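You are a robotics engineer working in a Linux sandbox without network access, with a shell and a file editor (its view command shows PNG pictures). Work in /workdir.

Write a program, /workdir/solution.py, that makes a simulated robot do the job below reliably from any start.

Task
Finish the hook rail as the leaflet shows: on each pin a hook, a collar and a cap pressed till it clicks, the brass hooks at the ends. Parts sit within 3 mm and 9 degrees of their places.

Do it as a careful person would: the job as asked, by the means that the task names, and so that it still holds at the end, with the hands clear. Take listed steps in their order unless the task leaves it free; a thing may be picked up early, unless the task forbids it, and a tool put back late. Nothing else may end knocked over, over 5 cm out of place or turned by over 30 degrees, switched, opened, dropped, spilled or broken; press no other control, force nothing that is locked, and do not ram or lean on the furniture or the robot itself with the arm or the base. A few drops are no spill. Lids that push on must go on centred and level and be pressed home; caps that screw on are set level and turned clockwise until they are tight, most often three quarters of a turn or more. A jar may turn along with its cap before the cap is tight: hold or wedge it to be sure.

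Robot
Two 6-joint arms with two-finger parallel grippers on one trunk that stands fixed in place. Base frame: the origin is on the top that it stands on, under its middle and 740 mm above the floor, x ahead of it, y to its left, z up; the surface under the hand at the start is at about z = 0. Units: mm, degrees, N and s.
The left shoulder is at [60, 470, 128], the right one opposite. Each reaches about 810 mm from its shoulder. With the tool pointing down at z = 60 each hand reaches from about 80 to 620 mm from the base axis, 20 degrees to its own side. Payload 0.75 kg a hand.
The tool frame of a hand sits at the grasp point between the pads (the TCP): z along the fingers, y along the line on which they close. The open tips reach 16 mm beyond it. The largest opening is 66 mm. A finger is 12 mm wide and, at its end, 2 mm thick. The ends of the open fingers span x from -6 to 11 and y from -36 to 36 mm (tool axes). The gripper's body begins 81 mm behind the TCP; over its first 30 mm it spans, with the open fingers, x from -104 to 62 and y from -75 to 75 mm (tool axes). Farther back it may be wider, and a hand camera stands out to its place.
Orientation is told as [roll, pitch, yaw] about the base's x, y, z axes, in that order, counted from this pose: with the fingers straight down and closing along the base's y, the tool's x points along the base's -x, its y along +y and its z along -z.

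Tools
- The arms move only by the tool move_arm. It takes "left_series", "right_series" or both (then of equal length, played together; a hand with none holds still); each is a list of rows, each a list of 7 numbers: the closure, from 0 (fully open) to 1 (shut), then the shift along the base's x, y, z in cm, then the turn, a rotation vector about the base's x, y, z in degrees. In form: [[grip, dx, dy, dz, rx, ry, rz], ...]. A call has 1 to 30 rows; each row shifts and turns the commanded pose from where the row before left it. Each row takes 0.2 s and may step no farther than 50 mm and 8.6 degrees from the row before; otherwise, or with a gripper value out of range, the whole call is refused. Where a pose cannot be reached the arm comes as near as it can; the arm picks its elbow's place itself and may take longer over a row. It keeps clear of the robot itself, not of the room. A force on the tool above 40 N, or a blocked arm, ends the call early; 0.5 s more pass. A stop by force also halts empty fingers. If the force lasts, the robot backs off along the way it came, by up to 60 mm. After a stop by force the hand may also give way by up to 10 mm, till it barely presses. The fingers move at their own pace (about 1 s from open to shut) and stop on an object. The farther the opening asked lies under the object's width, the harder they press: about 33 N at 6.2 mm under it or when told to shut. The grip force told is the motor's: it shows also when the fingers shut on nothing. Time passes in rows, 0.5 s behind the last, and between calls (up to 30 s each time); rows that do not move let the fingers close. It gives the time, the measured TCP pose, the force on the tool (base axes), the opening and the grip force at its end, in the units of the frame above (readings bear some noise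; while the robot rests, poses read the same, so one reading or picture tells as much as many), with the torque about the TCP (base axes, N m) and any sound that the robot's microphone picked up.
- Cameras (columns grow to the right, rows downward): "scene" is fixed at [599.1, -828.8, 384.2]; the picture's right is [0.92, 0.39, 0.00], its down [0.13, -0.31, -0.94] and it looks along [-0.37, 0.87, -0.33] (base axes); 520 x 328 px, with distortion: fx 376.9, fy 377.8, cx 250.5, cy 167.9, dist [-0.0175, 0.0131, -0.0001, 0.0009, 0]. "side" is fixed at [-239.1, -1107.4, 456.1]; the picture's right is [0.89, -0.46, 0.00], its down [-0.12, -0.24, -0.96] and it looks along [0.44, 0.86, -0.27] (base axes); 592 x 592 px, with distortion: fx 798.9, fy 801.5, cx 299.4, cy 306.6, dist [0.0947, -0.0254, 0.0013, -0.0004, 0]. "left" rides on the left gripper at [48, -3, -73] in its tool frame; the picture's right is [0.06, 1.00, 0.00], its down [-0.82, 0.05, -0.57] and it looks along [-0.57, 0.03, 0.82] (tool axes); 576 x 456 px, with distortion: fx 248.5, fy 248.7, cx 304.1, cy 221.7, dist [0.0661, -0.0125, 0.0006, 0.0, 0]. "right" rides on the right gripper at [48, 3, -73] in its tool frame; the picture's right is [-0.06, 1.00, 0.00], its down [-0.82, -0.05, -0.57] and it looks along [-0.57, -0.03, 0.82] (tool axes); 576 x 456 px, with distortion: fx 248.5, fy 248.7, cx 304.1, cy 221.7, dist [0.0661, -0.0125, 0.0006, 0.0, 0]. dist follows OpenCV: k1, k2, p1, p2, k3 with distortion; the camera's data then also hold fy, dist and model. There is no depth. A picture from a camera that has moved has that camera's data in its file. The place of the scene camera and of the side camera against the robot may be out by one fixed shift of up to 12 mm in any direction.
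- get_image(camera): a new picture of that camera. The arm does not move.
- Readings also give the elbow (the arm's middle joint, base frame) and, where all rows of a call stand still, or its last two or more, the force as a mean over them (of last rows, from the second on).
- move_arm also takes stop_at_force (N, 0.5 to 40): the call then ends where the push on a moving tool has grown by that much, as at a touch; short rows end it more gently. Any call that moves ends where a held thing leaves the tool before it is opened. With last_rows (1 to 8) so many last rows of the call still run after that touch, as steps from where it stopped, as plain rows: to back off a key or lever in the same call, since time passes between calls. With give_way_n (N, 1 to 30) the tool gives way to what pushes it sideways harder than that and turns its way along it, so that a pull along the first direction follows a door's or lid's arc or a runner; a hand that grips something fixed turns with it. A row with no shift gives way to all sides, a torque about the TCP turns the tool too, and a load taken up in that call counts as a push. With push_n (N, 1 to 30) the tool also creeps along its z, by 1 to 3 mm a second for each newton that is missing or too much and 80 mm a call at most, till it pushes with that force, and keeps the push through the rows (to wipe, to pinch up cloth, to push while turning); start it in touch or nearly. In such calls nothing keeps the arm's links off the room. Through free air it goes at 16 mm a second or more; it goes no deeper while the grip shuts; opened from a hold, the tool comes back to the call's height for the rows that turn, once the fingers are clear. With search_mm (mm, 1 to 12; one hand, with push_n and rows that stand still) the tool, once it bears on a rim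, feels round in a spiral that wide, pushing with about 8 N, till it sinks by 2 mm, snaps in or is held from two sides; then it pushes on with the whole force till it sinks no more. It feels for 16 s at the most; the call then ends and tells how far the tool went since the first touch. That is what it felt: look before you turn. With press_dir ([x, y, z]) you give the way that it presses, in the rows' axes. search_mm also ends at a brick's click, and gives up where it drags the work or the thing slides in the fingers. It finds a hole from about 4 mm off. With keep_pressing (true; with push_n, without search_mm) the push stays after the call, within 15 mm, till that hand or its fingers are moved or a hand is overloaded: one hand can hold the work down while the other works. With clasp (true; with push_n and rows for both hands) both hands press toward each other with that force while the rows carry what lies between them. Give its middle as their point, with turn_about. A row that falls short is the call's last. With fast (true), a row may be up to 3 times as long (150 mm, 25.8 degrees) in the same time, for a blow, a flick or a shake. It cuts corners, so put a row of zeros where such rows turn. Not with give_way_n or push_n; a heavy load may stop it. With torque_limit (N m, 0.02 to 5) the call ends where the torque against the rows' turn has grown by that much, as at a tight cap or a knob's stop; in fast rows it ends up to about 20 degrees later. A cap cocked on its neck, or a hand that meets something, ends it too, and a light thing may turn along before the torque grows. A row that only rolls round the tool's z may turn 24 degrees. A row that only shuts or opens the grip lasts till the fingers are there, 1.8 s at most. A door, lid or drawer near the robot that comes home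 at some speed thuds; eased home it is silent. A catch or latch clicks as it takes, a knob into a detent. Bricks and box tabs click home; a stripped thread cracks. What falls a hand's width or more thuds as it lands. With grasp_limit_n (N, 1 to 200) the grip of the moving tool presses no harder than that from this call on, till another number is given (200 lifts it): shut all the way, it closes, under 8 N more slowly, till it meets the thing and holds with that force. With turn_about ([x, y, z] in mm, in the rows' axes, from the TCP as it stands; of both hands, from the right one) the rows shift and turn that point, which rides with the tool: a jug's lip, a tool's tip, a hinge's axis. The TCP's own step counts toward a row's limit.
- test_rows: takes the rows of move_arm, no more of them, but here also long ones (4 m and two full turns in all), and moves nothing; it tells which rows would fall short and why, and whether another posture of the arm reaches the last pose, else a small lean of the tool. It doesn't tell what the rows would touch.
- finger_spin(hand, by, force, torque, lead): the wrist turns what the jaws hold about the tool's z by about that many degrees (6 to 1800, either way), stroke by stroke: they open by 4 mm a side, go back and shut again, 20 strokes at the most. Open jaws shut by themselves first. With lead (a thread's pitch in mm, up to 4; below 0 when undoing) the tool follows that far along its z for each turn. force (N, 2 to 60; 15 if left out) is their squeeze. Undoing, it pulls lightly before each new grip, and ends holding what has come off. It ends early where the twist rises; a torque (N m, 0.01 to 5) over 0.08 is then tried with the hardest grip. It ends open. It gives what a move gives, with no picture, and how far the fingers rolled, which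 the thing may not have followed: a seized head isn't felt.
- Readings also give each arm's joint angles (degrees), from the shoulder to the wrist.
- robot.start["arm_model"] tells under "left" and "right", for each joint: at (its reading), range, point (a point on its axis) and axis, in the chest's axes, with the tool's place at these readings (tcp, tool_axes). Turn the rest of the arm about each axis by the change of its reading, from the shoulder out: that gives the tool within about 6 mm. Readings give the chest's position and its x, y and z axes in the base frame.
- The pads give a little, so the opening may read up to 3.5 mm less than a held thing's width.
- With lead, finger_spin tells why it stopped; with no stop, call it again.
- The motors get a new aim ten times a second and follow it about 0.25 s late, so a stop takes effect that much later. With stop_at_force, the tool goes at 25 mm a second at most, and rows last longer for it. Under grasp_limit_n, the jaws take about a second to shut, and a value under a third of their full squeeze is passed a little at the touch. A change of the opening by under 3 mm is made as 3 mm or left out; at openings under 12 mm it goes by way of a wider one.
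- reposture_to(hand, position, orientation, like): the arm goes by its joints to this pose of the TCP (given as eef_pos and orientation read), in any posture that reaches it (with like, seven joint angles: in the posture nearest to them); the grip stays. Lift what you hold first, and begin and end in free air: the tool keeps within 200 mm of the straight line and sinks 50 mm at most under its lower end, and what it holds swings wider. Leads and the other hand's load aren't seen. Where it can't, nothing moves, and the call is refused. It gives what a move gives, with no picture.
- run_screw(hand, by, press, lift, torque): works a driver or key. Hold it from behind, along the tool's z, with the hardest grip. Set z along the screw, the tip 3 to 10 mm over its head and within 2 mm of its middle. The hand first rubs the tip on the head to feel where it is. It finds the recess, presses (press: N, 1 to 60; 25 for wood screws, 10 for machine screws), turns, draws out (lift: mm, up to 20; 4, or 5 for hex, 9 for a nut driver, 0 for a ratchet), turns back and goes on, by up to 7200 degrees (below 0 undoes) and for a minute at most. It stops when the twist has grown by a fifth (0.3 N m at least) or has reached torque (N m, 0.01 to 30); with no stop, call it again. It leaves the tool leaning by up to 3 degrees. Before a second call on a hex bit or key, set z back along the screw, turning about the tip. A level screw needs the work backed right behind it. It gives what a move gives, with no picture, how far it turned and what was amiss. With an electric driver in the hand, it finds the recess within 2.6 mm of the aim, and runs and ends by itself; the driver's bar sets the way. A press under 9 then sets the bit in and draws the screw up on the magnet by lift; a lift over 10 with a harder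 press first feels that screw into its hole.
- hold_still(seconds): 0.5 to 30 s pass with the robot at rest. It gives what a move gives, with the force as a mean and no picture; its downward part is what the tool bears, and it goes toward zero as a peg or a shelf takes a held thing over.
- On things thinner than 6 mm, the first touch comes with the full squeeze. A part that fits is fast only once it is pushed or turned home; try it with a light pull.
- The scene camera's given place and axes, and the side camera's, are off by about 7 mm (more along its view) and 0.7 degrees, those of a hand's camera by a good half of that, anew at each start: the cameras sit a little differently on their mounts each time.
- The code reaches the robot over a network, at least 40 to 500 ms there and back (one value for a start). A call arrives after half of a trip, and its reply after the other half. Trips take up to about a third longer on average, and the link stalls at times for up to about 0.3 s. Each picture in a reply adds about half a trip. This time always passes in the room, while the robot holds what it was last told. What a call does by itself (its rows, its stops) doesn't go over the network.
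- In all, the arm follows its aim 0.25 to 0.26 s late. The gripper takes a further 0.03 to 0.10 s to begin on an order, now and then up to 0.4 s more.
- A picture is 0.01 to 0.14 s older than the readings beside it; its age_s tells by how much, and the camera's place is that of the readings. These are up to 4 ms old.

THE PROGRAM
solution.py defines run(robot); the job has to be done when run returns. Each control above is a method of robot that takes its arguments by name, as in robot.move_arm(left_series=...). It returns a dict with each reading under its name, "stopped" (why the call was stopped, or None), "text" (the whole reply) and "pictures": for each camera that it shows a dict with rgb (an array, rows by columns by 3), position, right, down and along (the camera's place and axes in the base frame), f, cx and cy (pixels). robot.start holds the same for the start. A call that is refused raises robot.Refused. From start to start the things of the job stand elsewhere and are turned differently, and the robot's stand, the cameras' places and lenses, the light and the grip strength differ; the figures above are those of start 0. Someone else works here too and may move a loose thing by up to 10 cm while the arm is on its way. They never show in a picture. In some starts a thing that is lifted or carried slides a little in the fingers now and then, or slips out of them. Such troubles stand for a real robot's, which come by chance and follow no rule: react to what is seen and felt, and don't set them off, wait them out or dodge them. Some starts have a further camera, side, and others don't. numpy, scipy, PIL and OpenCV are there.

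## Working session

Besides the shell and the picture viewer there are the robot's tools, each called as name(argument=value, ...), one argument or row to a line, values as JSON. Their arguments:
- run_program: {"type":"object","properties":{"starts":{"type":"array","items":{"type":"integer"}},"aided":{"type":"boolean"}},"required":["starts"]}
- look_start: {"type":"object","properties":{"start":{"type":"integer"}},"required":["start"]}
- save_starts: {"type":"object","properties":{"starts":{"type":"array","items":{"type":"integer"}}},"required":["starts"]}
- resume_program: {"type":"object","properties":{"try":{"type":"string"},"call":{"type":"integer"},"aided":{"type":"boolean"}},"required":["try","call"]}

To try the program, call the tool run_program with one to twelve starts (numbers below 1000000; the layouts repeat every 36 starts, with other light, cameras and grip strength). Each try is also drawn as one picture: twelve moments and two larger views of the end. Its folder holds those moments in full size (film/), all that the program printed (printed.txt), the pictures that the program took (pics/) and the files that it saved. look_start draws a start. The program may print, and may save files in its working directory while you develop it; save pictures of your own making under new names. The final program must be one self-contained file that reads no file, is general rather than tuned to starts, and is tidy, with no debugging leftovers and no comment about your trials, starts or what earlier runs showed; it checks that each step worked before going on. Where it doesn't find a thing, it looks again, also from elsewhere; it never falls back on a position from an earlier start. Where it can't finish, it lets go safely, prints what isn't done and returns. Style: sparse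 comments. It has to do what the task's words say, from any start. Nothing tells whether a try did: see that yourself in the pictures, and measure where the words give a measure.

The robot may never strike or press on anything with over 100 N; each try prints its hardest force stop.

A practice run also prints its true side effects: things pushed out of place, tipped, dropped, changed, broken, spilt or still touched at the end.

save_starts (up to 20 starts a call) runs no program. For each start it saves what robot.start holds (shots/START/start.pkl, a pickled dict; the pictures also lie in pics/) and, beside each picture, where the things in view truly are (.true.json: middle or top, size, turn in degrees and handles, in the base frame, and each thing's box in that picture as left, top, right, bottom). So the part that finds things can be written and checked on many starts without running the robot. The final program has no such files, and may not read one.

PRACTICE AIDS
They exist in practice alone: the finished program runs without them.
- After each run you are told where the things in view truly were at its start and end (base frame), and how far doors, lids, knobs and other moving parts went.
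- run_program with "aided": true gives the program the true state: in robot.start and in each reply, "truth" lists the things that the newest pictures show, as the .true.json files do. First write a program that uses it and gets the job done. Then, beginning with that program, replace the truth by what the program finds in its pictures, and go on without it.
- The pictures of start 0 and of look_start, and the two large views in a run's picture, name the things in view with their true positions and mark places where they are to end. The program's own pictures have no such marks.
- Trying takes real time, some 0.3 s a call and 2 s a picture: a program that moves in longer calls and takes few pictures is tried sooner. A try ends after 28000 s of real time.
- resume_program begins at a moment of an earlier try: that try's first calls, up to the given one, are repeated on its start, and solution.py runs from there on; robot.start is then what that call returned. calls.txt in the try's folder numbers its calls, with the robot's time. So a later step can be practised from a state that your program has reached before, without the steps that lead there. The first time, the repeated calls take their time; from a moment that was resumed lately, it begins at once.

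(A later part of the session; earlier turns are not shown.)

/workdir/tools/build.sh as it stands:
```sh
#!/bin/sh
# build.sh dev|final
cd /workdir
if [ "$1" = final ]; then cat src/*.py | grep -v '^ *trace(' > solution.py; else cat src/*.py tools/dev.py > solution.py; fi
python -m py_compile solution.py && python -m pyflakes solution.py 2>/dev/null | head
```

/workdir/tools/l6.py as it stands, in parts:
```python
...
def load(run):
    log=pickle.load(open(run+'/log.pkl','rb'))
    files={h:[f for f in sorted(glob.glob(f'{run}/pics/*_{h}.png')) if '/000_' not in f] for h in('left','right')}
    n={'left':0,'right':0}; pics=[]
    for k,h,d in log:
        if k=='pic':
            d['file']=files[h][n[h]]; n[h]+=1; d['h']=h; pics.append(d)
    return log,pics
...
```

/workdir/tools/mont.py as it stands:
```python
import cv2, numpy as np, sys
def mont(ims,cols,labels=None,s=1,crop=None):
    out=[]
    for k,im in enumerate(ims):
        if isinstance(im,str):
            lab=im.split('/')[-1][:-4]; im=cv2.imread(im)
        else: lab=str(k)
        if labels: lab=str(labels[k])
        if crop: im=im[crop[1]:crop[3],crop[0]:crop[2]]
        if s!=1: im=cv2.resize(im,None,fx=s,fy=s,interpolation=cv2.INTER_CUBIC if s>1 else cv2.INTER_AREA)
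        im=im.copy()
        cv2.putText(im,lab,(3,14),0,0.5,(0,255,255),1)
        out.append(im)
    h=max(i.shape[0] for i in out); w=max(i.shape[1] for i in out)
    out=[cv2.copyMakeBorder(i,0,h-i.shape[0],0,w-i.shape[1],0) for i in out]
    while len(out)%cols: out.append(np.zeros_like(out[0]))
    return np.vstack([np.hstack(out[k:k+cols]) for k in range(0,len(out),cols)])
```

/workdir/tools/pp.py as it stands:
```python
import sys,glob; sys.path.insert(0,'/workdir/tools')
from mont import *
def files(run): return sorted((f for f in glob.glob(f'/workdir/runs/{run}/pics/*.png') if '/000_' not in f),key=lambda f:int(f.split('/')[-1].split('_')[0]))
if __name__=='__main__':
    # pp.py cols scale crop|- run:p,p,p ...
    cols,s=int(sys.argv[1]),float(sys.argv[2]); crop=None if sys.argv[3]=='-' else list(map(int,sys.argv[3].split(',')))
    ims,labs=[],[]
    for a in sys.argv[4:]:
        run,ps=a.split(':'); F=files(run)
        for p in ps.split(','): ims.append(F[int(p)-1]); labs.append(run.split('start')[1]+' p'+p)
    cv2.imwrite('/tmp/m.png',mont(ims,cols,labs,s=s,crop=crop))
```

run_program(
  starts=[45,81,117,1017,54,90,126,162,66,102,138,174],
  aided=true,
)

```text
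start 45: the program ran to its end; ended at 260 s after 84 calls; force stops 0; side effects: none; picture: runs/026_start45/film.png
truly, at the start (base frame, mm): tall brass hook middle [309.0, 460.0, 47.0], turned -90.0 degrees; metal collar middle [495.0, -175.0, 23.0], turned -163.0 degrees; short steel hook middle [499.0, 476.0, 38.0], turned -106.0 degrees; metal collar middle [483.0, -215.0, 23.0], turned -74.0 degrees; short steel hook middle [395.0, 434.0, 38.0], turned 54.0 degrees; metal collar middle [521.0, -339.0, 7.0], turned -87.0 degrees; short steel hook middle [452.0, 340.0, 38.0], turned 167.0 degrees; metal collar middle [401.0, -206.0, 23.0], turned -87.0 degrees; tall brass hook middle [309.0, 390.0, 47.0], turned -90.0 degrees; metal collar middle [450.0, -321.0, 23.0], turned -35.0 degrees; cream dome cap middle [384.0, -149.0, 26.0], turned -135.0 degrees; cream dome cap middle [334.0, -237.0, 26.0], turned -52.0 degrees; cream dome cap middle [335.0, -363.0, 8.0], turned -35.0 degrees; cream dome cap middle [279.0, -214.0, 26.0], turned -179.0 degrees; cream dome cap middle [280.0, -387.0, 8.0], turned 179.0 degrees; pinned red rail middle [365.0, 110.0, 36.0], turned -90.0 degrees
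truly, at the end (base frame, mm): tall brass hook middle [309.0, 460.0, 47.0], turned -90.0 degrees; metal collar middle [495.0, -175.0, 23.0], turned -163.0 degrees; short steel hook middle [499.0, 476.0, 38.0], turned -106.0 degrees; metal collar middle [483.0, -215.0, 23.0], turned -74.0 degrees; short steel hook middle [395.0, 434.0, 38.0], turned 54.0 degrees; metal collar middle [521.0, -339.0, 7.0], turned -87.0 degrees; short steel hook middle [452.0, 340.0, 38.0], turned 167.0 degrees; metal collar middle [401.0, -206.0, 23.0], turned -87.0 degrees; tall brass hook middle [309.0, 390.0, 47.0], turned -90.0 degrees; metal collar middle [450.0, -321.0, 23.0], turned -35.0 degrees; cream dome cap middle [384.0, -149.0, 26.0], turned -135.0 degrees; cream dome cap middle [334.0, -237.0, 26.0], turned -52.0 degrees; cream dome cap middle [253.0, -39.0, 25.0], turned -145.0 degrees; cream dome cap middle [279.0, -214.0, 26.0], turned -179.0 degrees; cream dome cap middle [254.0, 35.0, 26.0], turned -140.0 degrees; green cloth middle [343.0, -512.0, 19.0], its own corners [[441.0, -593.0, 1.0], [351.0, -453.0, 4.0], [385.0, -421.0, 18.0], [211.0, -614.0, 1.0]], 31% lying open
caps by the cloth: 2
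The hook rail is finished.

start 81: the program ran to its end; ended at 241 s after 81 calls; force stops 0; side effects: none; picture: runs/026_start81/film.png
truly, at the start (base frame, mm): tall brass hook middle [309.0, 460.0, 47.0], turned -90.0 degrees; metal collar middle [495.0, -175.0, 23.0], turned -163.0 degrees; short steel hook middle [499.0, 475.0, 38.0], turned -106.0 degrees; metal collar middle [483.0, -215.0, 23.0], turned -74.0 degrees; short steel hook middle [395.0, 433.0, 38.0], turned 54.0 degrees; short steel hook middle [452.0, 340.0, 38.0], turned 166.0 degrees; metal collar middle [401.0, -206.0, 23.0], turned -87.0 degrees; tall brass hook middle [309.0, 390.0, 47.0], turned -90.0 degrees; metal collar middle [450.0, -321.0, 23.0], turned -35.0 degrees; cream dome cap middle [384.0, -149.0, 26.0], turned -135.0 degrees; cream dome cap middle [334.0, -237.0, 26.0], turned -52.0 degrees; cream dome cap middle [335.0, -363.0, 8.0], turned -35.0 degrees; cream dome cap middle [279.0, -214.0, 26.0], turned -179.0 degrees; cream dome cap middle [280.0, -387.0, 8.0], turned 179.0 degrees; pinned red rail middle [365.0, 110.0, 36.0], turned -90.0 degrees; rail work board middle [355.0, 110.0, 15.0], turned -90.0 degrees
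truly, at the end (base frame, mm): tall brass hook middle [309.0, 460.0, 47.0], turned -90.0 degrees; metal collar middle [495.0, -175.0, 23.0], turned -163.0 degrees; short steel hook middle [499.0, 475.0, 38.0], turned -106.0 degrees; metal collar middle [483.0, -215.0, 23.0], turned -74.0 degrees; short steel hook middle [395.0, 433.0, 38.0], turned 54.0 degrees; metal collar middle [521.0, -339.0, 7.0], turned -87.0 degrees; short steel hook middle [452.0, 340.0, 38.0], turned 167.0 degrees; metal collar middle [401.0, -206.0, 23.0], turned -87.0 degrees; tall brass hook middle [309.0, 390.0, 47.0], turned -90.0 degrees; metal collar middle [450.0, -321.0, 23.0], turned -35.0 degrees; cream dome cap middle [384.0, -149.0, 26.0], turned -135.0 degrees; cream dome cap middle [334.0, -237.0, 26.0], turned -52.0 degrees; cream dome cap middle [254.0, -35.0, 25.0], turned -146.0 degrees; cream dome cap middle [279.0, -214.0, 26.0], turned -179.0 degrees; cream dome cap middle [255.0, 35.0, 26.0], turned -128.0 degrees; green cloth middle [342.0, -512.0, 19.0], its own corners [[440.0, -593.0, 1.0], [351.0, -453.0, 4.0], [385.0, -421.0, 18.0], [210.0, -614.0, 1.0]], 31% lying open
caps by the cloth: 2
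The hook rail is finished.

start 117: the program ran to its end; ended at 287 s after 82 calls; force stops 0; side effects: none; picture: runs/026_start117/film.png
truly, at the start (base frame, mm): tall brass hook middle [309.0, 460.0, 47.0], turned -90.0 degrees; metal collar middle [495.0, -175.0, 23.0], turned -163.0 degrees; short steel hook middle [499.0, 475.0, 38.0], turned -106.0 degrees; metal collar middle [483.0, -215.0, 23.0], turned -74.0 degrees; short steel hook middle [395.0, 433.0, 38.0], turned 54.0 degrees; metal collar middle [521.0, -339.0, 7.0], turned -87.0 degrees; short steel hook middle [452.0, 340.0, 38.0], turned 166.0 degrees; metal collar middle [401.0, -206.0, 23.0], turned -87.0 degrees; tall brass hook middle [309.0, 390.0, 47.0], turned -90.0 degrees; metal collar middle [450.0, -321.0, 23.0], turned -35.0 degrees; cream dome cap middle [384.0, -149.0, 26.0], turned -135.0 degrees; cream dome cap middle [334.0, -237.0, 26.0], turned -52.0 degrees; cream dome cap middle [335.0, -363.0, 8.0], turned -35.0 degrees; cream dome cap middle [279.0, -214.0, 26.0], turned -179.0 degrees; cream dome cap middle [280.0, -387.0, 8.0], turned 179.0 degrees; pinned red rail middle [365.0, 110.0, 36.0], turned -90.0 degrees
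truly, at the end (base frame, mm): tall brass hook middle [309.0, 460.0, 47.0], turned -90.0 degrees; metal collar middle [495.0, -175.0, 23.0], turned -163.0 degrees; short steel hook middle [499.0, 475.0, 38.0], turned -106.0 degrees; metal collar middle [483.0, -215.0, 23.0], turned -74.0 degrees; short steel hook middle [395.0, 433.0, 38.0], turned 54.0 degrees; metal collar middle [521.0, -339.0, 7.0], turned -87.0 degrees; short steel hook middle [452.0, 340.0, 38.0], turned 166.0 degrees; metal collar middle [401.0, -206.0, 23.0], turned -87.0 degrees; tall brass hook middle [309.0, 390.0, 47.0], turned -90.0 degrees; metal collar middle [450.0, -321.0, 23.0], turned -35.0 degrees; cream dome cap middle [384.0, -149.0, 26.0], turned -135.0 degrees; cream dome cap middle [334.0, -237.0, 26.0], turned -52.0 degrees; cream dome cap middle [252.0, -39.0, 25.0], turned -147.0 degrees; cream dome cap middle [228.0, -238.0, 26.0], turned 175.0 degrees; cream dome cap middle [254.0, 35.0, 26.0], turned -133.0 degrees; green cloth middle [342.0, -512.0, 19.0], its own corners [[440.0, -593.0, 1.0], [351.0, -453.0, 4.0], [385.0, -421.0, 18.0], [210.0, -614.0, 1.0]], 31% lying open
caps by the cloth: 2
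The hook rail is finished.

start 1017: the program ran to its end; ended at 292 s after 86 calls; force stops 0; side effects: none; picture: runs/026_start1017/film.png
truly, at the start (base frame, mm): tall brass hook middle [309.0, 460.0, 47.0], turned -90.0 degrees; metal collar middle [495.0, -175.0, 23.0], turned -163.0 degrees; short steel hook middle [499.0, 476.0, 38.0], turned -106.0 degrees; metal collar middle [483.0, -215.0, 23.0], turned -74.0 degrees; short steel hook middle [395.0, 434.0, 38.0], turned 54.0 degrees; metal collar middle [521.0, -339.0, 7.0], turned -87.0 degrees; short steel hook middle [452.0, 340.0, 38.0], turned 167.0 degrees; metal collar middle [401.0, -206.0, 23.0], turned -87.0 degrees; tall brass hook middle [309.0, 390.0, 47.0], turned -90.0 degrees; metal collar middle [450.0, -321.0, 23.0], turned -35.0 degrees; cream dome cap middle [384.0, -149.0, 26.0], turned -135.0 degrees; cream dome cap middle [334.0, -237.0, 26.0], turned -52.0 degrees; cream dome cap middle [335.0, -363.0, 8.0], turned -35.0 degrees; cream dome cap middle [279.0, -214.0, 26.0], turned -179.0 degrees; cream dome cap middle [280.0, -387.0, 8.0], turned 179.0 degrees; pinned red rail middle [365.0, 110.0, 36.0], turned -90.0 degrees
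truly, at the end (base frame, mm): tall brass hook middle [309.0, 460.0, 47.0], turned -90.0 degrees; metal collar middle [495.0, -175.0, 23.0], turned -163.0 degrees; short steel hook middle [499.0, 476.0, 38.0], turned -106.0 degrees; metal collar middle [483.0, -215.0, 23.0], turned -74.0 degrees; short steel hook middle [395.0, 434.0, 38.0], turned 54.0 degrees; metal collar middle [521.0, -339.0, 7.0], turned -87.0 degrees; short steel hook middle [452.0, 340.0, 38.0], turned 167.0 degrees; metal collar middle [401.0, -206.0, 23.0], turned -87.0 degrees; tall brass hook middle [309.0, 390.0, 47.0], turned -90.0 degrees; metal collar middle [450.0, -321.0, 23.0], turned -35.0 degrees; cream dome cap middle [384.0, -149.0, 26.0], turned -135.0 degrees; cream dome cap middle [334.0, -237.0, 26.0], turned -52.0 degrees; cream dome cap middle [256.0, -38.0, 25.0], turned -146.0 degrees; cream dome cap middle [279.0, -214.0, 26.0], turned -179.0 degrees; cream dome cap middle [254.0, 34.0, 26.0], turned -140.0 degrees; green cloth middle [342.0, -512.0, 19.0], its own corners [[441.0, -593.0, 1.0], [351.0, -453.0, 4.0], [384.0, -421.0, 18.0], [211.0, -614.0, 1.0]], 31% lying open
caps by the cloth: 2
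The hook rail is finished.

start 54: the program ran to its end; ended at 181 s after 60 calls; force stops 0; side effects: none; picture: runs/026_start54/film.png
truly, at the start (base frame, mm): tall brass hook middle [309.0, 410.0, 47.0], turned -90.0 degrees; metal collar middle [500.0, -235.0, 23.0], turned 88.0 degrees; short steel hook middle [437.0, 537.0, 6.0], turned 139.0 degrees; metal collar middle [503.0, -293.0, 23.0], turned -10.0 degrees; short steel hook middle [486.0, 390.0, 38.0], turned 43.0 degrees; metal collar middle [526.0, -374.0, 7.0], turned 96.0 degrees; short steel hook middle [541.0, 315.0, 20.0], turned -91.0 degrees; metal collar middle [420.0, -207.0, 23.0], turned -123.0 degrees; tall brass hook middle [309.0, 340.0, 47.0], turned -90.0 degrees; metal collar middle [410.0, -362.0, 23.0], turned 19.0 degrees; cream dome cap middle [330.0, -215.0, 26.0], turned 75.0 degrees; cream dome cap middle [336.0, -301.0, 26.0], turned 15.0 degrees; cream dome cap middle [361.0, -428.0, 7.0], turned 14.0 degrees; cream dome cap middle [296.0, -185.0, 26.0], turned 54.0 degrees; cream dome cap middle [299.0, -361.0, 26.0], turned -93.0 degrees; pinned red rail middle [365.0, 60.0, 36.0], turned -90.0 degrees
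truly, at the end (base frame, mm): tall brass hook middle [309.0, 410.0, 47.0], turned -90.0 degrees; metal collar middle [500.0, -235.0, 23.0], turned 88.0 degrees; short steel hook middle [437.0, 537.0, 6.0], turned 139.0 degrees; metal collar middle [503.0, -293.0, 23.0], turned -10.0 degrees; short steel hook middle [486.0, 390.0, 38.0], turned 43.0 degrees; metal collar middle [526.0, -374.0, 7.0], turned 96.0 degrees; short steel hook middle [541.0, 315.0, 20.0], turned -91.0 degrees; metal collar middle [420.0, -207.0, 23.0], turned -123.0 degrees; tall brass hook middle [309.0, 340.0, 47.0], turned -90.0 degrees; metal collar middle [410.0, -362.0, 23.0], turned 19.0 degrees; cream dome cap middle [330.0, -215.0, 26.0], turned 75.0 degrees; cream dome cap middle [336.0, -301.0, 26.0], turned 15.0 degrees; cream dome cap middle [255.0, 10.0, 25.0], turned 81.0 degrees; cream dome cap middle [296.0, -185.0, 26.0], turned 54.0 degrees; cream dome cap middle [299.0, -361.0, 26.0], turned -93.0 degrees; green cloth middle [342.0, -562.0, 19.0], its own corners [[441.0, -643.0, 1.0], [351.0, -503.0, 4.0], [378.0, -477.0, 24.0], [211.0, -664.0, 1.0]], 31% lying open
caps by the cloth: 1
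The hook rail is finished.

start 90: the program ran to its end; ended at 209 s after 63 calls; force stops 0; side effects: none; picture: runs/026_start90/film.png
truly, at the start (base frame, mm): tall brass hook middle [309.0, 410.0, 47.0], turned -90.0 degrees; metal collar middle [500.0, -235.0, 23.0], turned 88.0 degrees; short steel hook middle [437.0, 537.0, 6.0], turned 139.0 degrees; metal collar middle [503.0, -293.0, 23.0], turned -10.0 degrees; short steel hook middle [486.0, 390.0, 38.0], turned 43.0 degrees; metal collar middle [526.0, -374.0, 7.0], turned 96.0 degrees; short steel hook middle [541.0, 315.0, 20.0], turned -91.0 degrees; metal collar middle [420.0, -207.0, 23.0], turned -123.0 degrees; tall brass hook middle [309.0, 340.0, 47.0], turned -90.0 degrees; metal collar middle [410.0, -362.0, 23.0], turned 19.0 degrees; cream dome cap middle [330.0, -215.0, 26.0], turned 75.0 degrees; cream dome cap middle [336.0, -301.0, 26.0], turned 15.0 degrees; cream dome cap middle [361.0, -428.0, 7.0], turned 14.0 degrees; cream dome cap middle [296.0, -185.0, 26.0], turned 54.0 degrees; cream dome cap middle [299.0, -361.0, 26.0], turned -93.0 degrees; pinned red rail middle [365.0, 60.0, 36.0], turned -90.0 degrees
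truly, at the end (base frame, mm): tall brass hook middle [309.0, 410.0, 47.0], turned -90.0 degrees; metal collar middle [500.0, -235.0, 23.0], turned 88.0 degrees; short steel hook middle [437.0, 537.0, 6.0], turned 139.0 degrees; metal collar middle [503.0, -293.0, 23.0], turned -10.0 degrees; short steel hook middle [486.0, 390.0, 38.0], turned 43.0 degrees; metal collar middle [526.0, -374.0, 7.0], turned 96.0 degrees; short steel hook middle [541.0, 315.0, 20.0], turned -91.0 degrees; metal collar middle [420.0, -207.0, 23.0], turned -123.0 degrees; tall brass hook middle [309.0, 340.0, 47.0], turned -90.0 degrees; metal collar middle [410.0, -362.0, 23.0], turned 19.0 degrees; cream dome cap middle [330.0, -215.0, 26.0], turned 75.0 degrees; cream dome cap middle [336.0, -301.0, 26.0], turned 15.0 degrees; cream dome cap middle [254.0, 8.0, 25.0], turned 62.0 degrees; cream dome cap middle [296.0, -185.0, 26.0], turned 54.0 degrees; cream dome cap middle [299.0, -361.0, 26.0], turned -93.0 degrees; green cloth middle [343.0, -562.0, 19.0], its own corners [[441.0, -643.0, 1.0], [351.0, -503.0, 4.0], [383.0, -475.0, 19.0], [211.0, -664.0, 1.0]], 31% lying open
caps by the cloth: 1
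The hook rail is finished.

start 126: the program ran to its end; ended at 178 s after 58 calls; force stops 0; side effects: none; picture: runs/026_start126/film.png
truly, at the start (base frame, mm): tall brass hook middle [309.0, 410.0, 47.0], turned -90.0 degrees; metal collar middle [500.0, -235.0, 23.0], turned 88.0 degrees; short steel hook middle [437.0, 537.0, 6.0], turned 139.0 degrees; metal collar middle [503.0, -293.0, 23.0], turned -10.0 degrees; short steel hook middle [486.0, 390.0, 38.0], turned 43.0 degrees; metal collar middle [526.0, -374.0, 7.0], turned 96.0 degrees; short steel hook middle [541.0, 315.0, 20.0], turned -91.0 degrees; metal collar middle [420.0, -207.0, 23.0], turned -123.0 degrees; tall brass hook middle [309.0, 340.0, 47.0], turned -90.0 degrees; metal collar middle [410.0, -362.0, 23.0], turned 19.0 degrees; cream dome cap middle [330.0, -215.0, 26.0], turned 75.0 degrees; cream dome cap middle [336.0, -301.0, 26.0], turned 15.0 degrees; cream dome cap middle [361.0, -428.0, 7.0], turned 14.0 degrees; cream dome cap middle [296.0, -185.0, 26.0], turned 54.0 degrees; cream dome cap middle [299.0, -361.0, 26.0], turned -93.0 degrees; pinned red rail middle [365.0, 60.0, 36.0], turned -90.0 degrees
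truly, at the end (base frame, mm): tall brass hook middle [309.0, 410.0, 47.0], turned -90.0 degrees; metal collar middle [500.0, -235.0, 23.0], turned 88.0 degrees; short steel hook middle [437.0, 537.0, 6.0], turned 139.0 degrees; metal collar middle [503.0, -293.0, 23.0], turned -10.0 degrees; short steel hook middle [486.0, 390.0, 38.0], turned 43.0 degrees; metal collar middle [526.0, -374.0, 7.0], turned 96.0 degrees; short steel hook middle [541.0, 315.0, 20.0], turned -91.0 degrees; metal collar middle [420.0, -207.0, 23.0], turned -123.0 degrees; tall brass hook middle [309.0, 340.0, 47.0], turned -90.0 degrees; metal collar middle [410.0, -362.0, 23.0], turned 19.0 degrees; cream dome cap middle [330.0, -215.0, 26.0], turned 75.0 degrees; cream dome cap middle [336.0, -301.0, 26.0], turned 15.0 degrees; cream dome cap middle [256.0, 8.0, 25.0], turned 57.0 degrees; cream dome cap middle [296.0, -185.0, 26.0], turned 54.0 degrees; cream dome cap middle [299.0, -361.0, 26.0], turned -93.0 degrees; green cloth middle [343.0, -562.0, 19.0], its own corners [[441.0, -643.0, 1.0], [351.0, -503.0, 4.0], [380.0, -478.0, 22.0], [211.0, -664.0, 1.0]], 31% lying open
caps by the cloth: 1
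The hook rail is finished.

start 162: the program ran to its end; ended at 198 s after 64 calls; force stops 0; side effects: none; picture: runs/026_start162/film.png
truly, at the start (base frame, mm): tall brass hook middle [309.0, 410.0, 47.0], turned -90.0 degrees; metal collar middle [500.0, -235.0, 23.0], turned 88.0 degrees; short steel hook middle [437.0, 537.0, 6.0], turned 139.0 degrees; metal collar middle [503.0, -293.0, 23.0], turned -10.0 degrees; short steel hook middle [486.0, 390.0, 38.0], turned 43.0 degrees; metal collar middle [526.0, -374.0, 7.0], turned 96.0 degrees; short steel hook middle [541.0, 315.0, 20.0], turned -91.0 degrees; metal collar middle [420.0, -207.0, 23.0], turned -123.0 degrees; tall brass hook middle [309.0, 340.0, 47.0], turned -90.0 degrees; metal collar middle [410.0, -362.0, 23.0], turned 19.0 degrees; cream dome cap middle [330.0, -215.0, 26.0], turned 75.0 degrees; cream dome cap middle [336.0, -301.0, 26.0], turned 15.0 degrees; cream dome cap middle [361.0, -428.0, 7.0], turned 14.0 degrees; cream dome cap middle [296.0, -185.0, 26.0], turned 54.0 degrees; cream dome cap middle [299.0, -361.0, 26.0], turned -93.0 degrees; pinned red rail middle [365.0, 60.0, 36.0], turned -90.0 degrees
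truly, at the end (base frame, mm): tall brass hook middle [309.0, 410.0, 47.0], turned -90.0 degrees; metal collar middle [500.0, -235.0, 23.0], turned 88.0 degrees; short steel hook middle [437.0, 537.0, 6.0], turned 139.0 degrees; metal collar middle [503.0, -293.0, 23.0], turned -10.0 degrees; short steel hook middle [486.0, 390.0, 38.0], turned 43.0 degrees; metal collar middle [526.0, -374.0, 7.0], turned 96.0 degrees; short steel hook middle [541.0, 315.0, 20.0], turned -91.0 degrees; metal collar middle [420.0, -207.0, 23.0], turned -123.0 degrees; tall brass hook middle [309.0, 340.0, 47.0], turned -90.0 degrees; metal collar middle [410.0, -362.0, 23.0], turned 19.0 degrees; cream dome cap middle [330.0, -215.0, 26.0], turned 75.0 degrees; cream dome cap middle [336.0, -301.0, 26.0], turned 14.0 degrees; cream dome cap middle [251.0, 12.0, 26.0], turned -10.0 degrees; cream dome cap middle [296.0, -185.0, 26.0], turned 54.0 degrees; cream dome cap middle [299.0, -361.0, 26.0], turned -93.0 degrees; green cloth middle [342.0, -562.0, 19.0], its own corners [[440.0, -643.0, 1.0], [351.0, -503.0, 4.0], [381.0, -473.0, 19.0], [210.0, -664.0, 1.0]], 31% lying open
caps by the cloth: 1
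The hook rail is finished.

start 66: the program ran to its end; ended at 193 s after 60 calls; force stops 0; side effects: none; picture: runs/026_start66/film.png
truly, at the start (base frame, mm): tall brass hook middle [309.0, 410.0, 47.0], turned -90.0 degrees; metal collar middle [496.0, -202.0, 23.0], turned -90.0 degrees; short steel hook middle [361.0, 545.0, 6.0], turned 107.0 degrees; metal collar middle [510.0, -248.0, 23.0], turned -77.0 degrees; short steel hook middle [408.0, 367.0, 38.0], turned 70.0 degrees; metal collar middle [475.0, -354.0, 23.0], turned 19.0 degrees; short steel hook middle [534.0, 291.0, 20.0], turned -154.0 degrees; metal collar middle [388.0, -243.0, 23.0], turned 138.0 degrees; tall brass hook middle [309.0, 340.0, 47.0], turned -90.0 degrees; metal collar middle [432.0, -346.0, 23.0], turned 160.0 degrees; cream dome cap middle [342.0, -179.0, 26.0], turned -61.0 degrees; cream dome cap middle [371.0, -281.0, 26.0], turned -161.0 degrees; cream dome cap middle [329.0, -423.0, 7.0], turned 134.0 degrees; cream dome cap middle [278.0, -194.0, 26.0], turned -43.0 degrees; cream dome cap middle [298.0, -292.0, 26.0], turned 77.0 degrees; pinned red rail middle [365.0, 60.0, 36.0], turned -90.0 degrees
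truly, at the end (base frame, mm): tall brass hook middle [309.0, 410.0, 47.0], turned -90.0 degrees; metal collar middle [496.0, -202.0, 23.0], turned -90.0 degrees; short steel hook middle [361.0, 545.0, 6.0], turned 107.0 degrees; metal collar middle [510.0, -248.0, 23.0], turned -77.0 degrees; short steel hook middle [408.0, 367.0, 38.0], turned 70.0 degrees; metal collar middle [475.0, -354.0, 23.0], turned 19.0 degrees; short steel hook middle [534.0, 291.0, 20.0], turned -154.0 degrees; metal collar middle [388.0, -243.0, 23.0], turned 138.0 degrees; tall brass hook middle [309.0, 340.0, 47.0], turned -90.0 degrees; metal collar middle [432.0, -346.0, 23.0], turned 160.0 degrees; cream dome cap middle [342.0, -179.0, 26.0], turned -61.0 degrees; cream dome cap middle [371.0, -281.0, 26.0], turned -161.0 degrees; cream dome cap middle [252.0, 11.0, 26.0], turned 77.0 degrees; cream dome cap middle [278.0, -194.0, 26.0], turned -43.0 degrees; cream dome cap middle [298.0, -292.0, 26.0], turned 77.0 degrees; green cloth middle [342.0, -561.0, 19.0], its own corners [[441.0, -643.0, 1.0], [351.0, -503.0, 4.0], [371.0, -387.0, 6.0], [211.0, -664.0, 1.0]], 33% lying open
caps by the cloth: 1
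The hook rail is finished.

start 102: the program ran to its end; ended at 229 s after 65 calls; force stops 0; side effects: none; picture: runs/026_start102/film.png
truly, at the start (base frame, mm): tall brass hook middle [309.0, 410.0, 47.0], turned -90.0 degrees; metal collar middle [496.0, -202.0, 23.0], turned -90.0 degrees; short steel hook middle [361.0, 545.0, 6.0], turned 107.0 degrees; metal collar middle [510.0, -248.0, 23.0], turned -77.0 degrees; short steel hook middle [408.0, 366.0, 38.0], turned 70.0 degrees; metal collar middle [475.0, -354.0, 23.0], turned 19.0 degrees; short steel hook middle [534.0, 291.0, 20.0], turned -154.0 degrees; metal collar middle [388.0, -243.0, 23.0], turned 138.0 degrees; tall brass hook middle [309.0, 340.0, 47.0], turned -90.0 degrees; metal collar middle [432.0, -346.0, 23.0], turned 160.0 degrees; cream dome cap middle [342.0, -179.0, 26.0], turned -61.0 degrees; cream dome cap middle [371.0, -281.0, 26.0], turned -161.0 degrees; cream dome cap middle [328.0, -423.0, 7.0], turned 134.0 degrees; cream dome cap middle [278.0, -194.0, 26.0], turned -43.0 degrees; cream dome cap middle [298.0, -292.0, 26.0], turned 77.0 degrees; pinned red rail middle [365.0, 60.0, 36.0], turned -90.0 degrees
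truly, at the end (base frame, mm): tall brass hook middle [309.0, 410.0, 47.0], turned -90.0 degrees; metal collar middle [496.0, -202.0, 23.0], turned -90.0 degrees; short steel hook middle [361.0, 545.0, 6.0], turned 107.0 degrees; metal collar middle [510.0, -248.0, 23.0], turned -77.0 degrees; short steel hook middle [408.0, 366.0, 38.0], turned 70.0 degrees; metal collar middle [475.0, -354.0, 23.0], turned 19.0 degrees; short steel hook middle [534.0, 291.0, 20.0], turned -154.0 degrees; metal collar middle [388.0, -243.0, 23.0], turned 138.0 degrees; tall brass hook middle [309.0, 340.0, 47.0], turned -90.0 degrees; metal collar middle [432.0, -346.0, 23.0], turned 160.0 degrees; cream dome cap middle [342.0, -179.0, 26.0], turned -61.0 degrees; cream dome cap middle [371.0, -281.0, 26.0], turned -161.0 degrees; cream dome cap middle [252.0, 10.0, 26.0], turned 96.0 degrees; cream dome cap middle [278.0, -194.0, 26.0], turned -43.0 degrees; cream dome cap middle [298.0, -292.0, 26.0], turned 76.0 degrees; green cloth middle [342.0, -562.0, 19.0], its own corners [[440.0, -643.0, 1.0], [351.0, -503.0, 4.0], [387.0, -461.0, 7.0], [210.0, -664.0, 1.0]], 31% lying open
caps by the cloth: 1
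The hook rail is finished.

start 138: the program ran to its end; ended at 188 s after 60 calls; force stops 0; side effects: none; picture: runs/026_start138/film.png
truly, at the start (base frame, mm): tall brass hook middle [309.0, 410.0, 47.0], turned -90.0 degrees; metal collar middle [496.0, -202.0, 23.0], turned -90.0 degrees; short steel hook middle [361.0, 545.0, 6.0], turned 107.0 degrees; metal collar middle [510.0, -248.0, 23.0], turned -77.0 degrees; short steel hook middle [408.0, 367.0, 38.0], turned 70.0 degrees; metal collar middle [475.0, -354.0, 23.0], turned 19.0 degrees; short steel hook middle [534.0, 291.0, 20.0], turned -154.0 degrees; metal collar middle [388.0, -243.0, 23.0], turned 138.0 degrees; tall brass hook middle [309.0, 340.0, 47.0], turned -90.0 degrees; metal collar middle [432.0, -346.0, 23.0], turned 160.0 degrees; cream dome cap middle [342.0, -179.0, 26.0], turned -61.0 degrees; cream dome cap middle [371.0, -281.0, 26.0], turned -161.0 degrees; cream dome cap middle [329.0, -423.0, 7.0], turned 134.0 degrees; cream dome cap middle [278.0, -194.0, 26.0], turned -43.0 degrees; cream dome cap middle [298.0, -292.0, 26.0], turned 77.0 degrees; pinned red rail middle [365.0, 60.0, 36.0], turned -90.0 degrees
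truly, at the end (base frame, mm): tall brass hook middle [309.0, 410.0, 47.0], turned -90.0 degrees; metal collar middle [496.0, -202.0, 23.0], turned -90.0 degrees; short steel hook middle [361.0, 545.0, 6.0], turned 107.0 degrees; metal collar middle [510.0, -248.0, 23.0], turned -77.0 degrees; short steel hook middle [408.0, 367.0, 38.0], turned 70.0 degrees; metal collar middle [475.0, -354.0, 23.0], turned 19.0 degrees; short steel hook middle [534.0, 291.0, 20.0], turned -154.0 degrees; metal collar middle [388.0, -243.0, 23.0], turned 138.0 degrees; tall brass hook middle [309.0, 340.0, 47.0], turned -90.0 degrees; metal collar middle [432.0, -346.0, 23.0], turned 160.0 degrees; cream dome cap middle [342.0, -179.0, 26.0], turned -61.0 degrees; cream dome cap middle [371.0, -281.0, 26.0], turned -161.0 degrees; cream dome cap middle [251.0, 11.0, 26.0], turned 59.0 degrees; cream dome cap middle [278.0, -194.0, 26.0], turned -43.0 degrees; cream dome cap middle [298.0, -292.0, 26.0], turned 77.0 degrees; green cloth middle [343.0, -562.0, 19.0], its own corners [[441.0, -643.0, 1.0], [351.0, -503.0, 4.0], [387.0, -460.0, 6.0], [211.0, -664.0, 1.0]], 31% lying open
caps by the cloth: 1
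The hook rail is finished.

start 174: the program ran to its end; ended at 189 s after 63 calls; force stops 0; side effects: none; picture: runs/026_start174/film.png
truly, at the start (base frame, mm): tall brass hook middle [309.0, 410.0, 47.0], turned -90.0 degrees; metal collar middle [496.0, -202.0, 23.0], turned -90.0 degrees; short steel hook middle [361.0, 545.0, 6.0], turned 107.0 degrees; metal collar middle [510.0, -248.0, 23.0], turned -77.0 degrees; short steel hook middle [408.0, 366.0, 38.0], turned 70.0 degrees; metal collar middle [475.0, -354.0, 23.0], turned 19.0 degrees; short steel hook middle [534.0, 291.0, 20.0], turned -154.0 degrees; metal collar middle [388.0, -243.0, 23.0], turned 138.0 degrees; tall brass hook middle [309.0, 340.0, 47.0], turned -90.0 degrees; metal collar middle [432.0, -346.0, 23.0], turned 160.0 degrees; cream dome cap middle [342.0, -179.0, 26.0], turned -61.0 degrees; cream dome cap middle [371.0, -281.0, 26.0], turned -161.0 degrees; cream dome cap middle [328.0, -423.0, 7.0], turned 134.0 degrees; cream dome cap middle [278.0, -194.0, 26.0], turned -43.0 degrees; cream dome cap middle [298.0, -292.0, 26.0], turned 77.0 degrees; pinned red rail middle [365.0, 60.0, 36.0], turned -90.0 degrees
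truly, at the end (base frame, mm): tall brass hook middle [309.0, 410.0, 47.0], turned -90.0 degrees; metal collar middle [496.0, -202.0, 23.0], turned -90.0 degrees; short steel hook middle [361.0, 545.0, 6.0], turned 107.0 degrees; metal collar middle [510.0, -248.0, 23.0], turned -77.0 degrees; short steel hook middle [408.0, 366.0, 38.0], turned 70.0 degrees; metal collar middle [475.0, -354.0, 23.0], turned 19.0 degrees; short steel hook middle [534.0, 291.0, 20.0], turned -154.0 degrees; metal collar middle [388.0, -243.0, 23.0], turned 138.0 degrees; tall brass hook middle [309.0, 340.0, 47.0], turned -90.0 degrees; metal collar middle [432.0, -346.0, 23.0], turned 160.0 degrees; cream dome cap middle [342.0, -179.0, 26.0], turned -61.0 degrees; cream dome cap middle [371.0, -281.0, 26.0], turned -161.0 degrees; cream dome cap middle [253.0, 10.0, 26.0], turned 103.0 degrees; cream dome cap middle [278.0, -194.0, 26.0], turned -43.0 degrees; cream dome cap middle [298.0, -292.0, 26.0], turned 77.0 degrees; green cloth middle [342.0, -562.0, 19.0], its own corners [[440.0, -643.0, 1.0], [351.0, -503.0, 4.0], [387.0, -460.0, 7.0], [210.0, -664.0, 1.0]], 31% lying open
caps by the cloth: 1
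The hook rail is finished.
```

```bash
cd /workdir; tools/build.sh final; for s in 66 117 102 174; do echo == $s; grep -E "inspect|grasp|hover|shut|TROUBLE|weigh|!!" runs/026_start$s/trace.txt | cut -c1-150; done; python - <<'E'
import pickle
st,LOG=pickle.load(open('/workdir/runs/026_start117/log.pkl','rb'))
last=None
for i,(k,a,r) in enumerate(LOG):
    for t in r.get('truth') or []:
        if 'cap' in t['name'] and -260<t['centre'][1]<-200 and t['centre'][0]<300:
            c=tuple(t['centre'])
            if c!=last: print(i,r.get('time_s'),c,r.get('right_eef_pos'),r.get('left_eef_pos')); last=c
E
python tools/pp.py 2 0.9 - 026_start66:16,17,18,19
```

```text
== 66
113 c39 p18 inspect right 1 <cap 0.81 326,-424,7 t89 |-3,-1,1 t88>
123 c41 p19 inspect right 2 <cap 0.83 325,-424,8 t89 |-3,-2,1 t88>
123 c41 p19 grasp False <w15 o24 pt[8.5 0.0 15.0] lean30 c4.7>
142 c43 p20 hover <cap 0.82 325,-424,8 t88 |-3,-1,1 t88> [0.93 0.95 0.91] [0.05 0.15 0.16 0.01 -0.01 0.01]
147 c46 p20 shut [0.27 -0.22 -0.09] 13.90 15.00
171 c53 p22 weigh 0.63 0.88 [0.43 -0.02 0.17 0.81 -1.1 -2.8]
== 117
117 c39 p18 inspect right 1 <cap 0.87 336,-364,9 t157 |1,-2,1 t159>
127 c41 p19 inspect right 2 <cap 0.88 336,-364,9 t158 |1,-1,1 t159>
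127 c41 p19 grasp False <w15 o31 pt[3.2 0.0 13.5] lean21 c0.3>
160 c43 p20 hover <cap 0.73 336,-364,9 t159 |1,-1,2 t159> [0.98 0.98 0.98] [-0.10 0.00 0.57 -0.00 -0.03 0.04]
167 c46 p20 shut [0.02 -0.39 -0.64] 13.70 15.00
195 c53 p22 weigh 0.76 1.01 [-0.11 -0.02 -0.26 0.01 -0.72 -0.14]
215 c61 p23 inspect right 1 <cap 0.54 280,-387,8 t0 |0,-1,0 t0>
224 c63 p24 inspect right 2 <cap 0.47 280,-387,8 t0 |0,0,0 t0>
224 c63 p24 grasp True <w15 o36 pt[3.2 0.0 13.0] lean0 c2.1>
243 c65 p25 hover <cap 0.44 280,-387,8 t0 |1,0,0 t0> [0.78 0.84 0.81] [0.19 -0.05 0.06 0.00 0.00 -0.01]
254 c70 p25 shut [-0.32 0.58 0.78] 14.00 15.00
265 c75 p27 weigh 0.84 1.09 [-0.19 -0.04 0.06 0.03 -0.23 0.02]
== 102
107 c39 p18 inspect right 1 <cap 0.79 326,-424,7 t89 |-2,-2,1 t88>
120 c41 p19 inspect right 2 <cap 0.64 326,-424,8 t89 |-2,-1,1 t88>
120 c41 p19 grasp False <w15 o31 pt[-3.5 0.0 15.0] lean25 c4.6>
159 c44 p20 hover <cap 0.50 325,-424,8 t89 |-2,-1,1 t88> [0.91 0.65 0.79] [-0.27 0.08 0.15 0.00 -0.00 -0.01]
167 c48 p20 shut [0.45 -0.31 -0.11] 14.10 15.00
202 c57 p22 weigh 0.79 1.04 [0.07 -0.45 -0.03 0.44 -0.06 1.6]
== 174
102 c39 p18 inspect right 1 <cap 0.80 325,-424,7 t89 |-2,-2,1 t88>
111 c41 p19 inspect right 2 <cap 0.83 325,-424,7 t89 |-2,-2,1 t88>
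111 c41 p19 grasp False <w15 o24 pt[8.5 0.0 13.5] lean20 c4.8>
135 c43 p20 hover <cap 0.76 325,-424,8 t88 |-2,-2,1 t88> [0.96 0.98 0.94] [0.19 0.15 0.14 0.01 -0.01 0.01]
143 c48 p20 shut [0.74 0.20 -0.27] 13.90 15.00
166 c55 p22 weigh 0.76 1.01 [0.47 -0.24 0.24 0.03 -1.1 -0.95]
0 3.0 (279.0, -214.0, 26.0) [259.4, -401.6, 230.1] [327.4, 134.9, 231.9]
59 215.0 (228.0, -238.0, 26.0) [280.0, -388.5, 83.2] [257.6, 407.6, 231.4]
```

```bash
cd /workdir; python tools/pp.py 3 0.66 - 026_start66:20,21,22 026_start174:20,21,22; python - <<'E'
import pickle
st,LOG=pickle.load(open('/workdir/runs/026_start117/log.pkl','rb'))
for i,(k,a,r) in enumerate(LOG):
    if 44<=i<=60:
        c=[tuple(t['centre']) for t in r.get('truth') or [] if 'cap' in t['name'] and -260<t['centre'][1]<-200 and t['centre'][0]<300]
        print(i,k,r.get('time_s'),r.get('right_eef_pos'),c)
E
```

```text
44 move 166.0 [335.8, -363.6, 24.5] [(279.0, -214.0, 26.0)]
45 move 167.8 [335.8, -363.7, 24.6] [(279.0, -214.0, 26.0)]
46 move 170.8 [335.2, -362.9, 44.8] [(279.0, -214.0, 26.0)]
47 move 173.2 [334.5, -363.4, 59.3] [(279.0, -214.0, 26.0)]
48 pic None None [(279.0, -214.0, 26.0)]
49 move 181.8 [312.4, -276.6, 108.0] [(279.0, -214.0, 26.0)]
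50 move 188.8 [274.7, -133.6, 103.9] [(279.0, -214.0, 26.0)]
51 move 195.8 [248.7, -33.3, 83.9] [(279.0, -214.0, 26.0)]
52 pic None None [(279.0, -214.0, 26.0)]
53 move 200.0 [247.8, -31.8, 39.8] [(279.0, -214.0, 26.0)]
54 move 202.0 [248.0, -31.6, 36.7] [(279.0, -214.0, 26.0)]
55 move 203.8 [247.9, -31.8, 36.6] [(279.0, -214.0, 26.0)]
56 move 205.7 [247.9, -31.8, 36.7] [(279.0, -214.0, 26.0)]
57 move 207.2 [247.9, -31.8, 36.8] [(279.0, -214.0, 26.0)]
58 move 209.8 [247.6, -31.6, 82.9] [(279.0, -214.0, 26.0)]
59 move 215.0 [280.0, -388.5, 83.2] [(228.0, -238.0, 26.0)]
60 pic None None [(228.0, -238.0, 26.0)]
```

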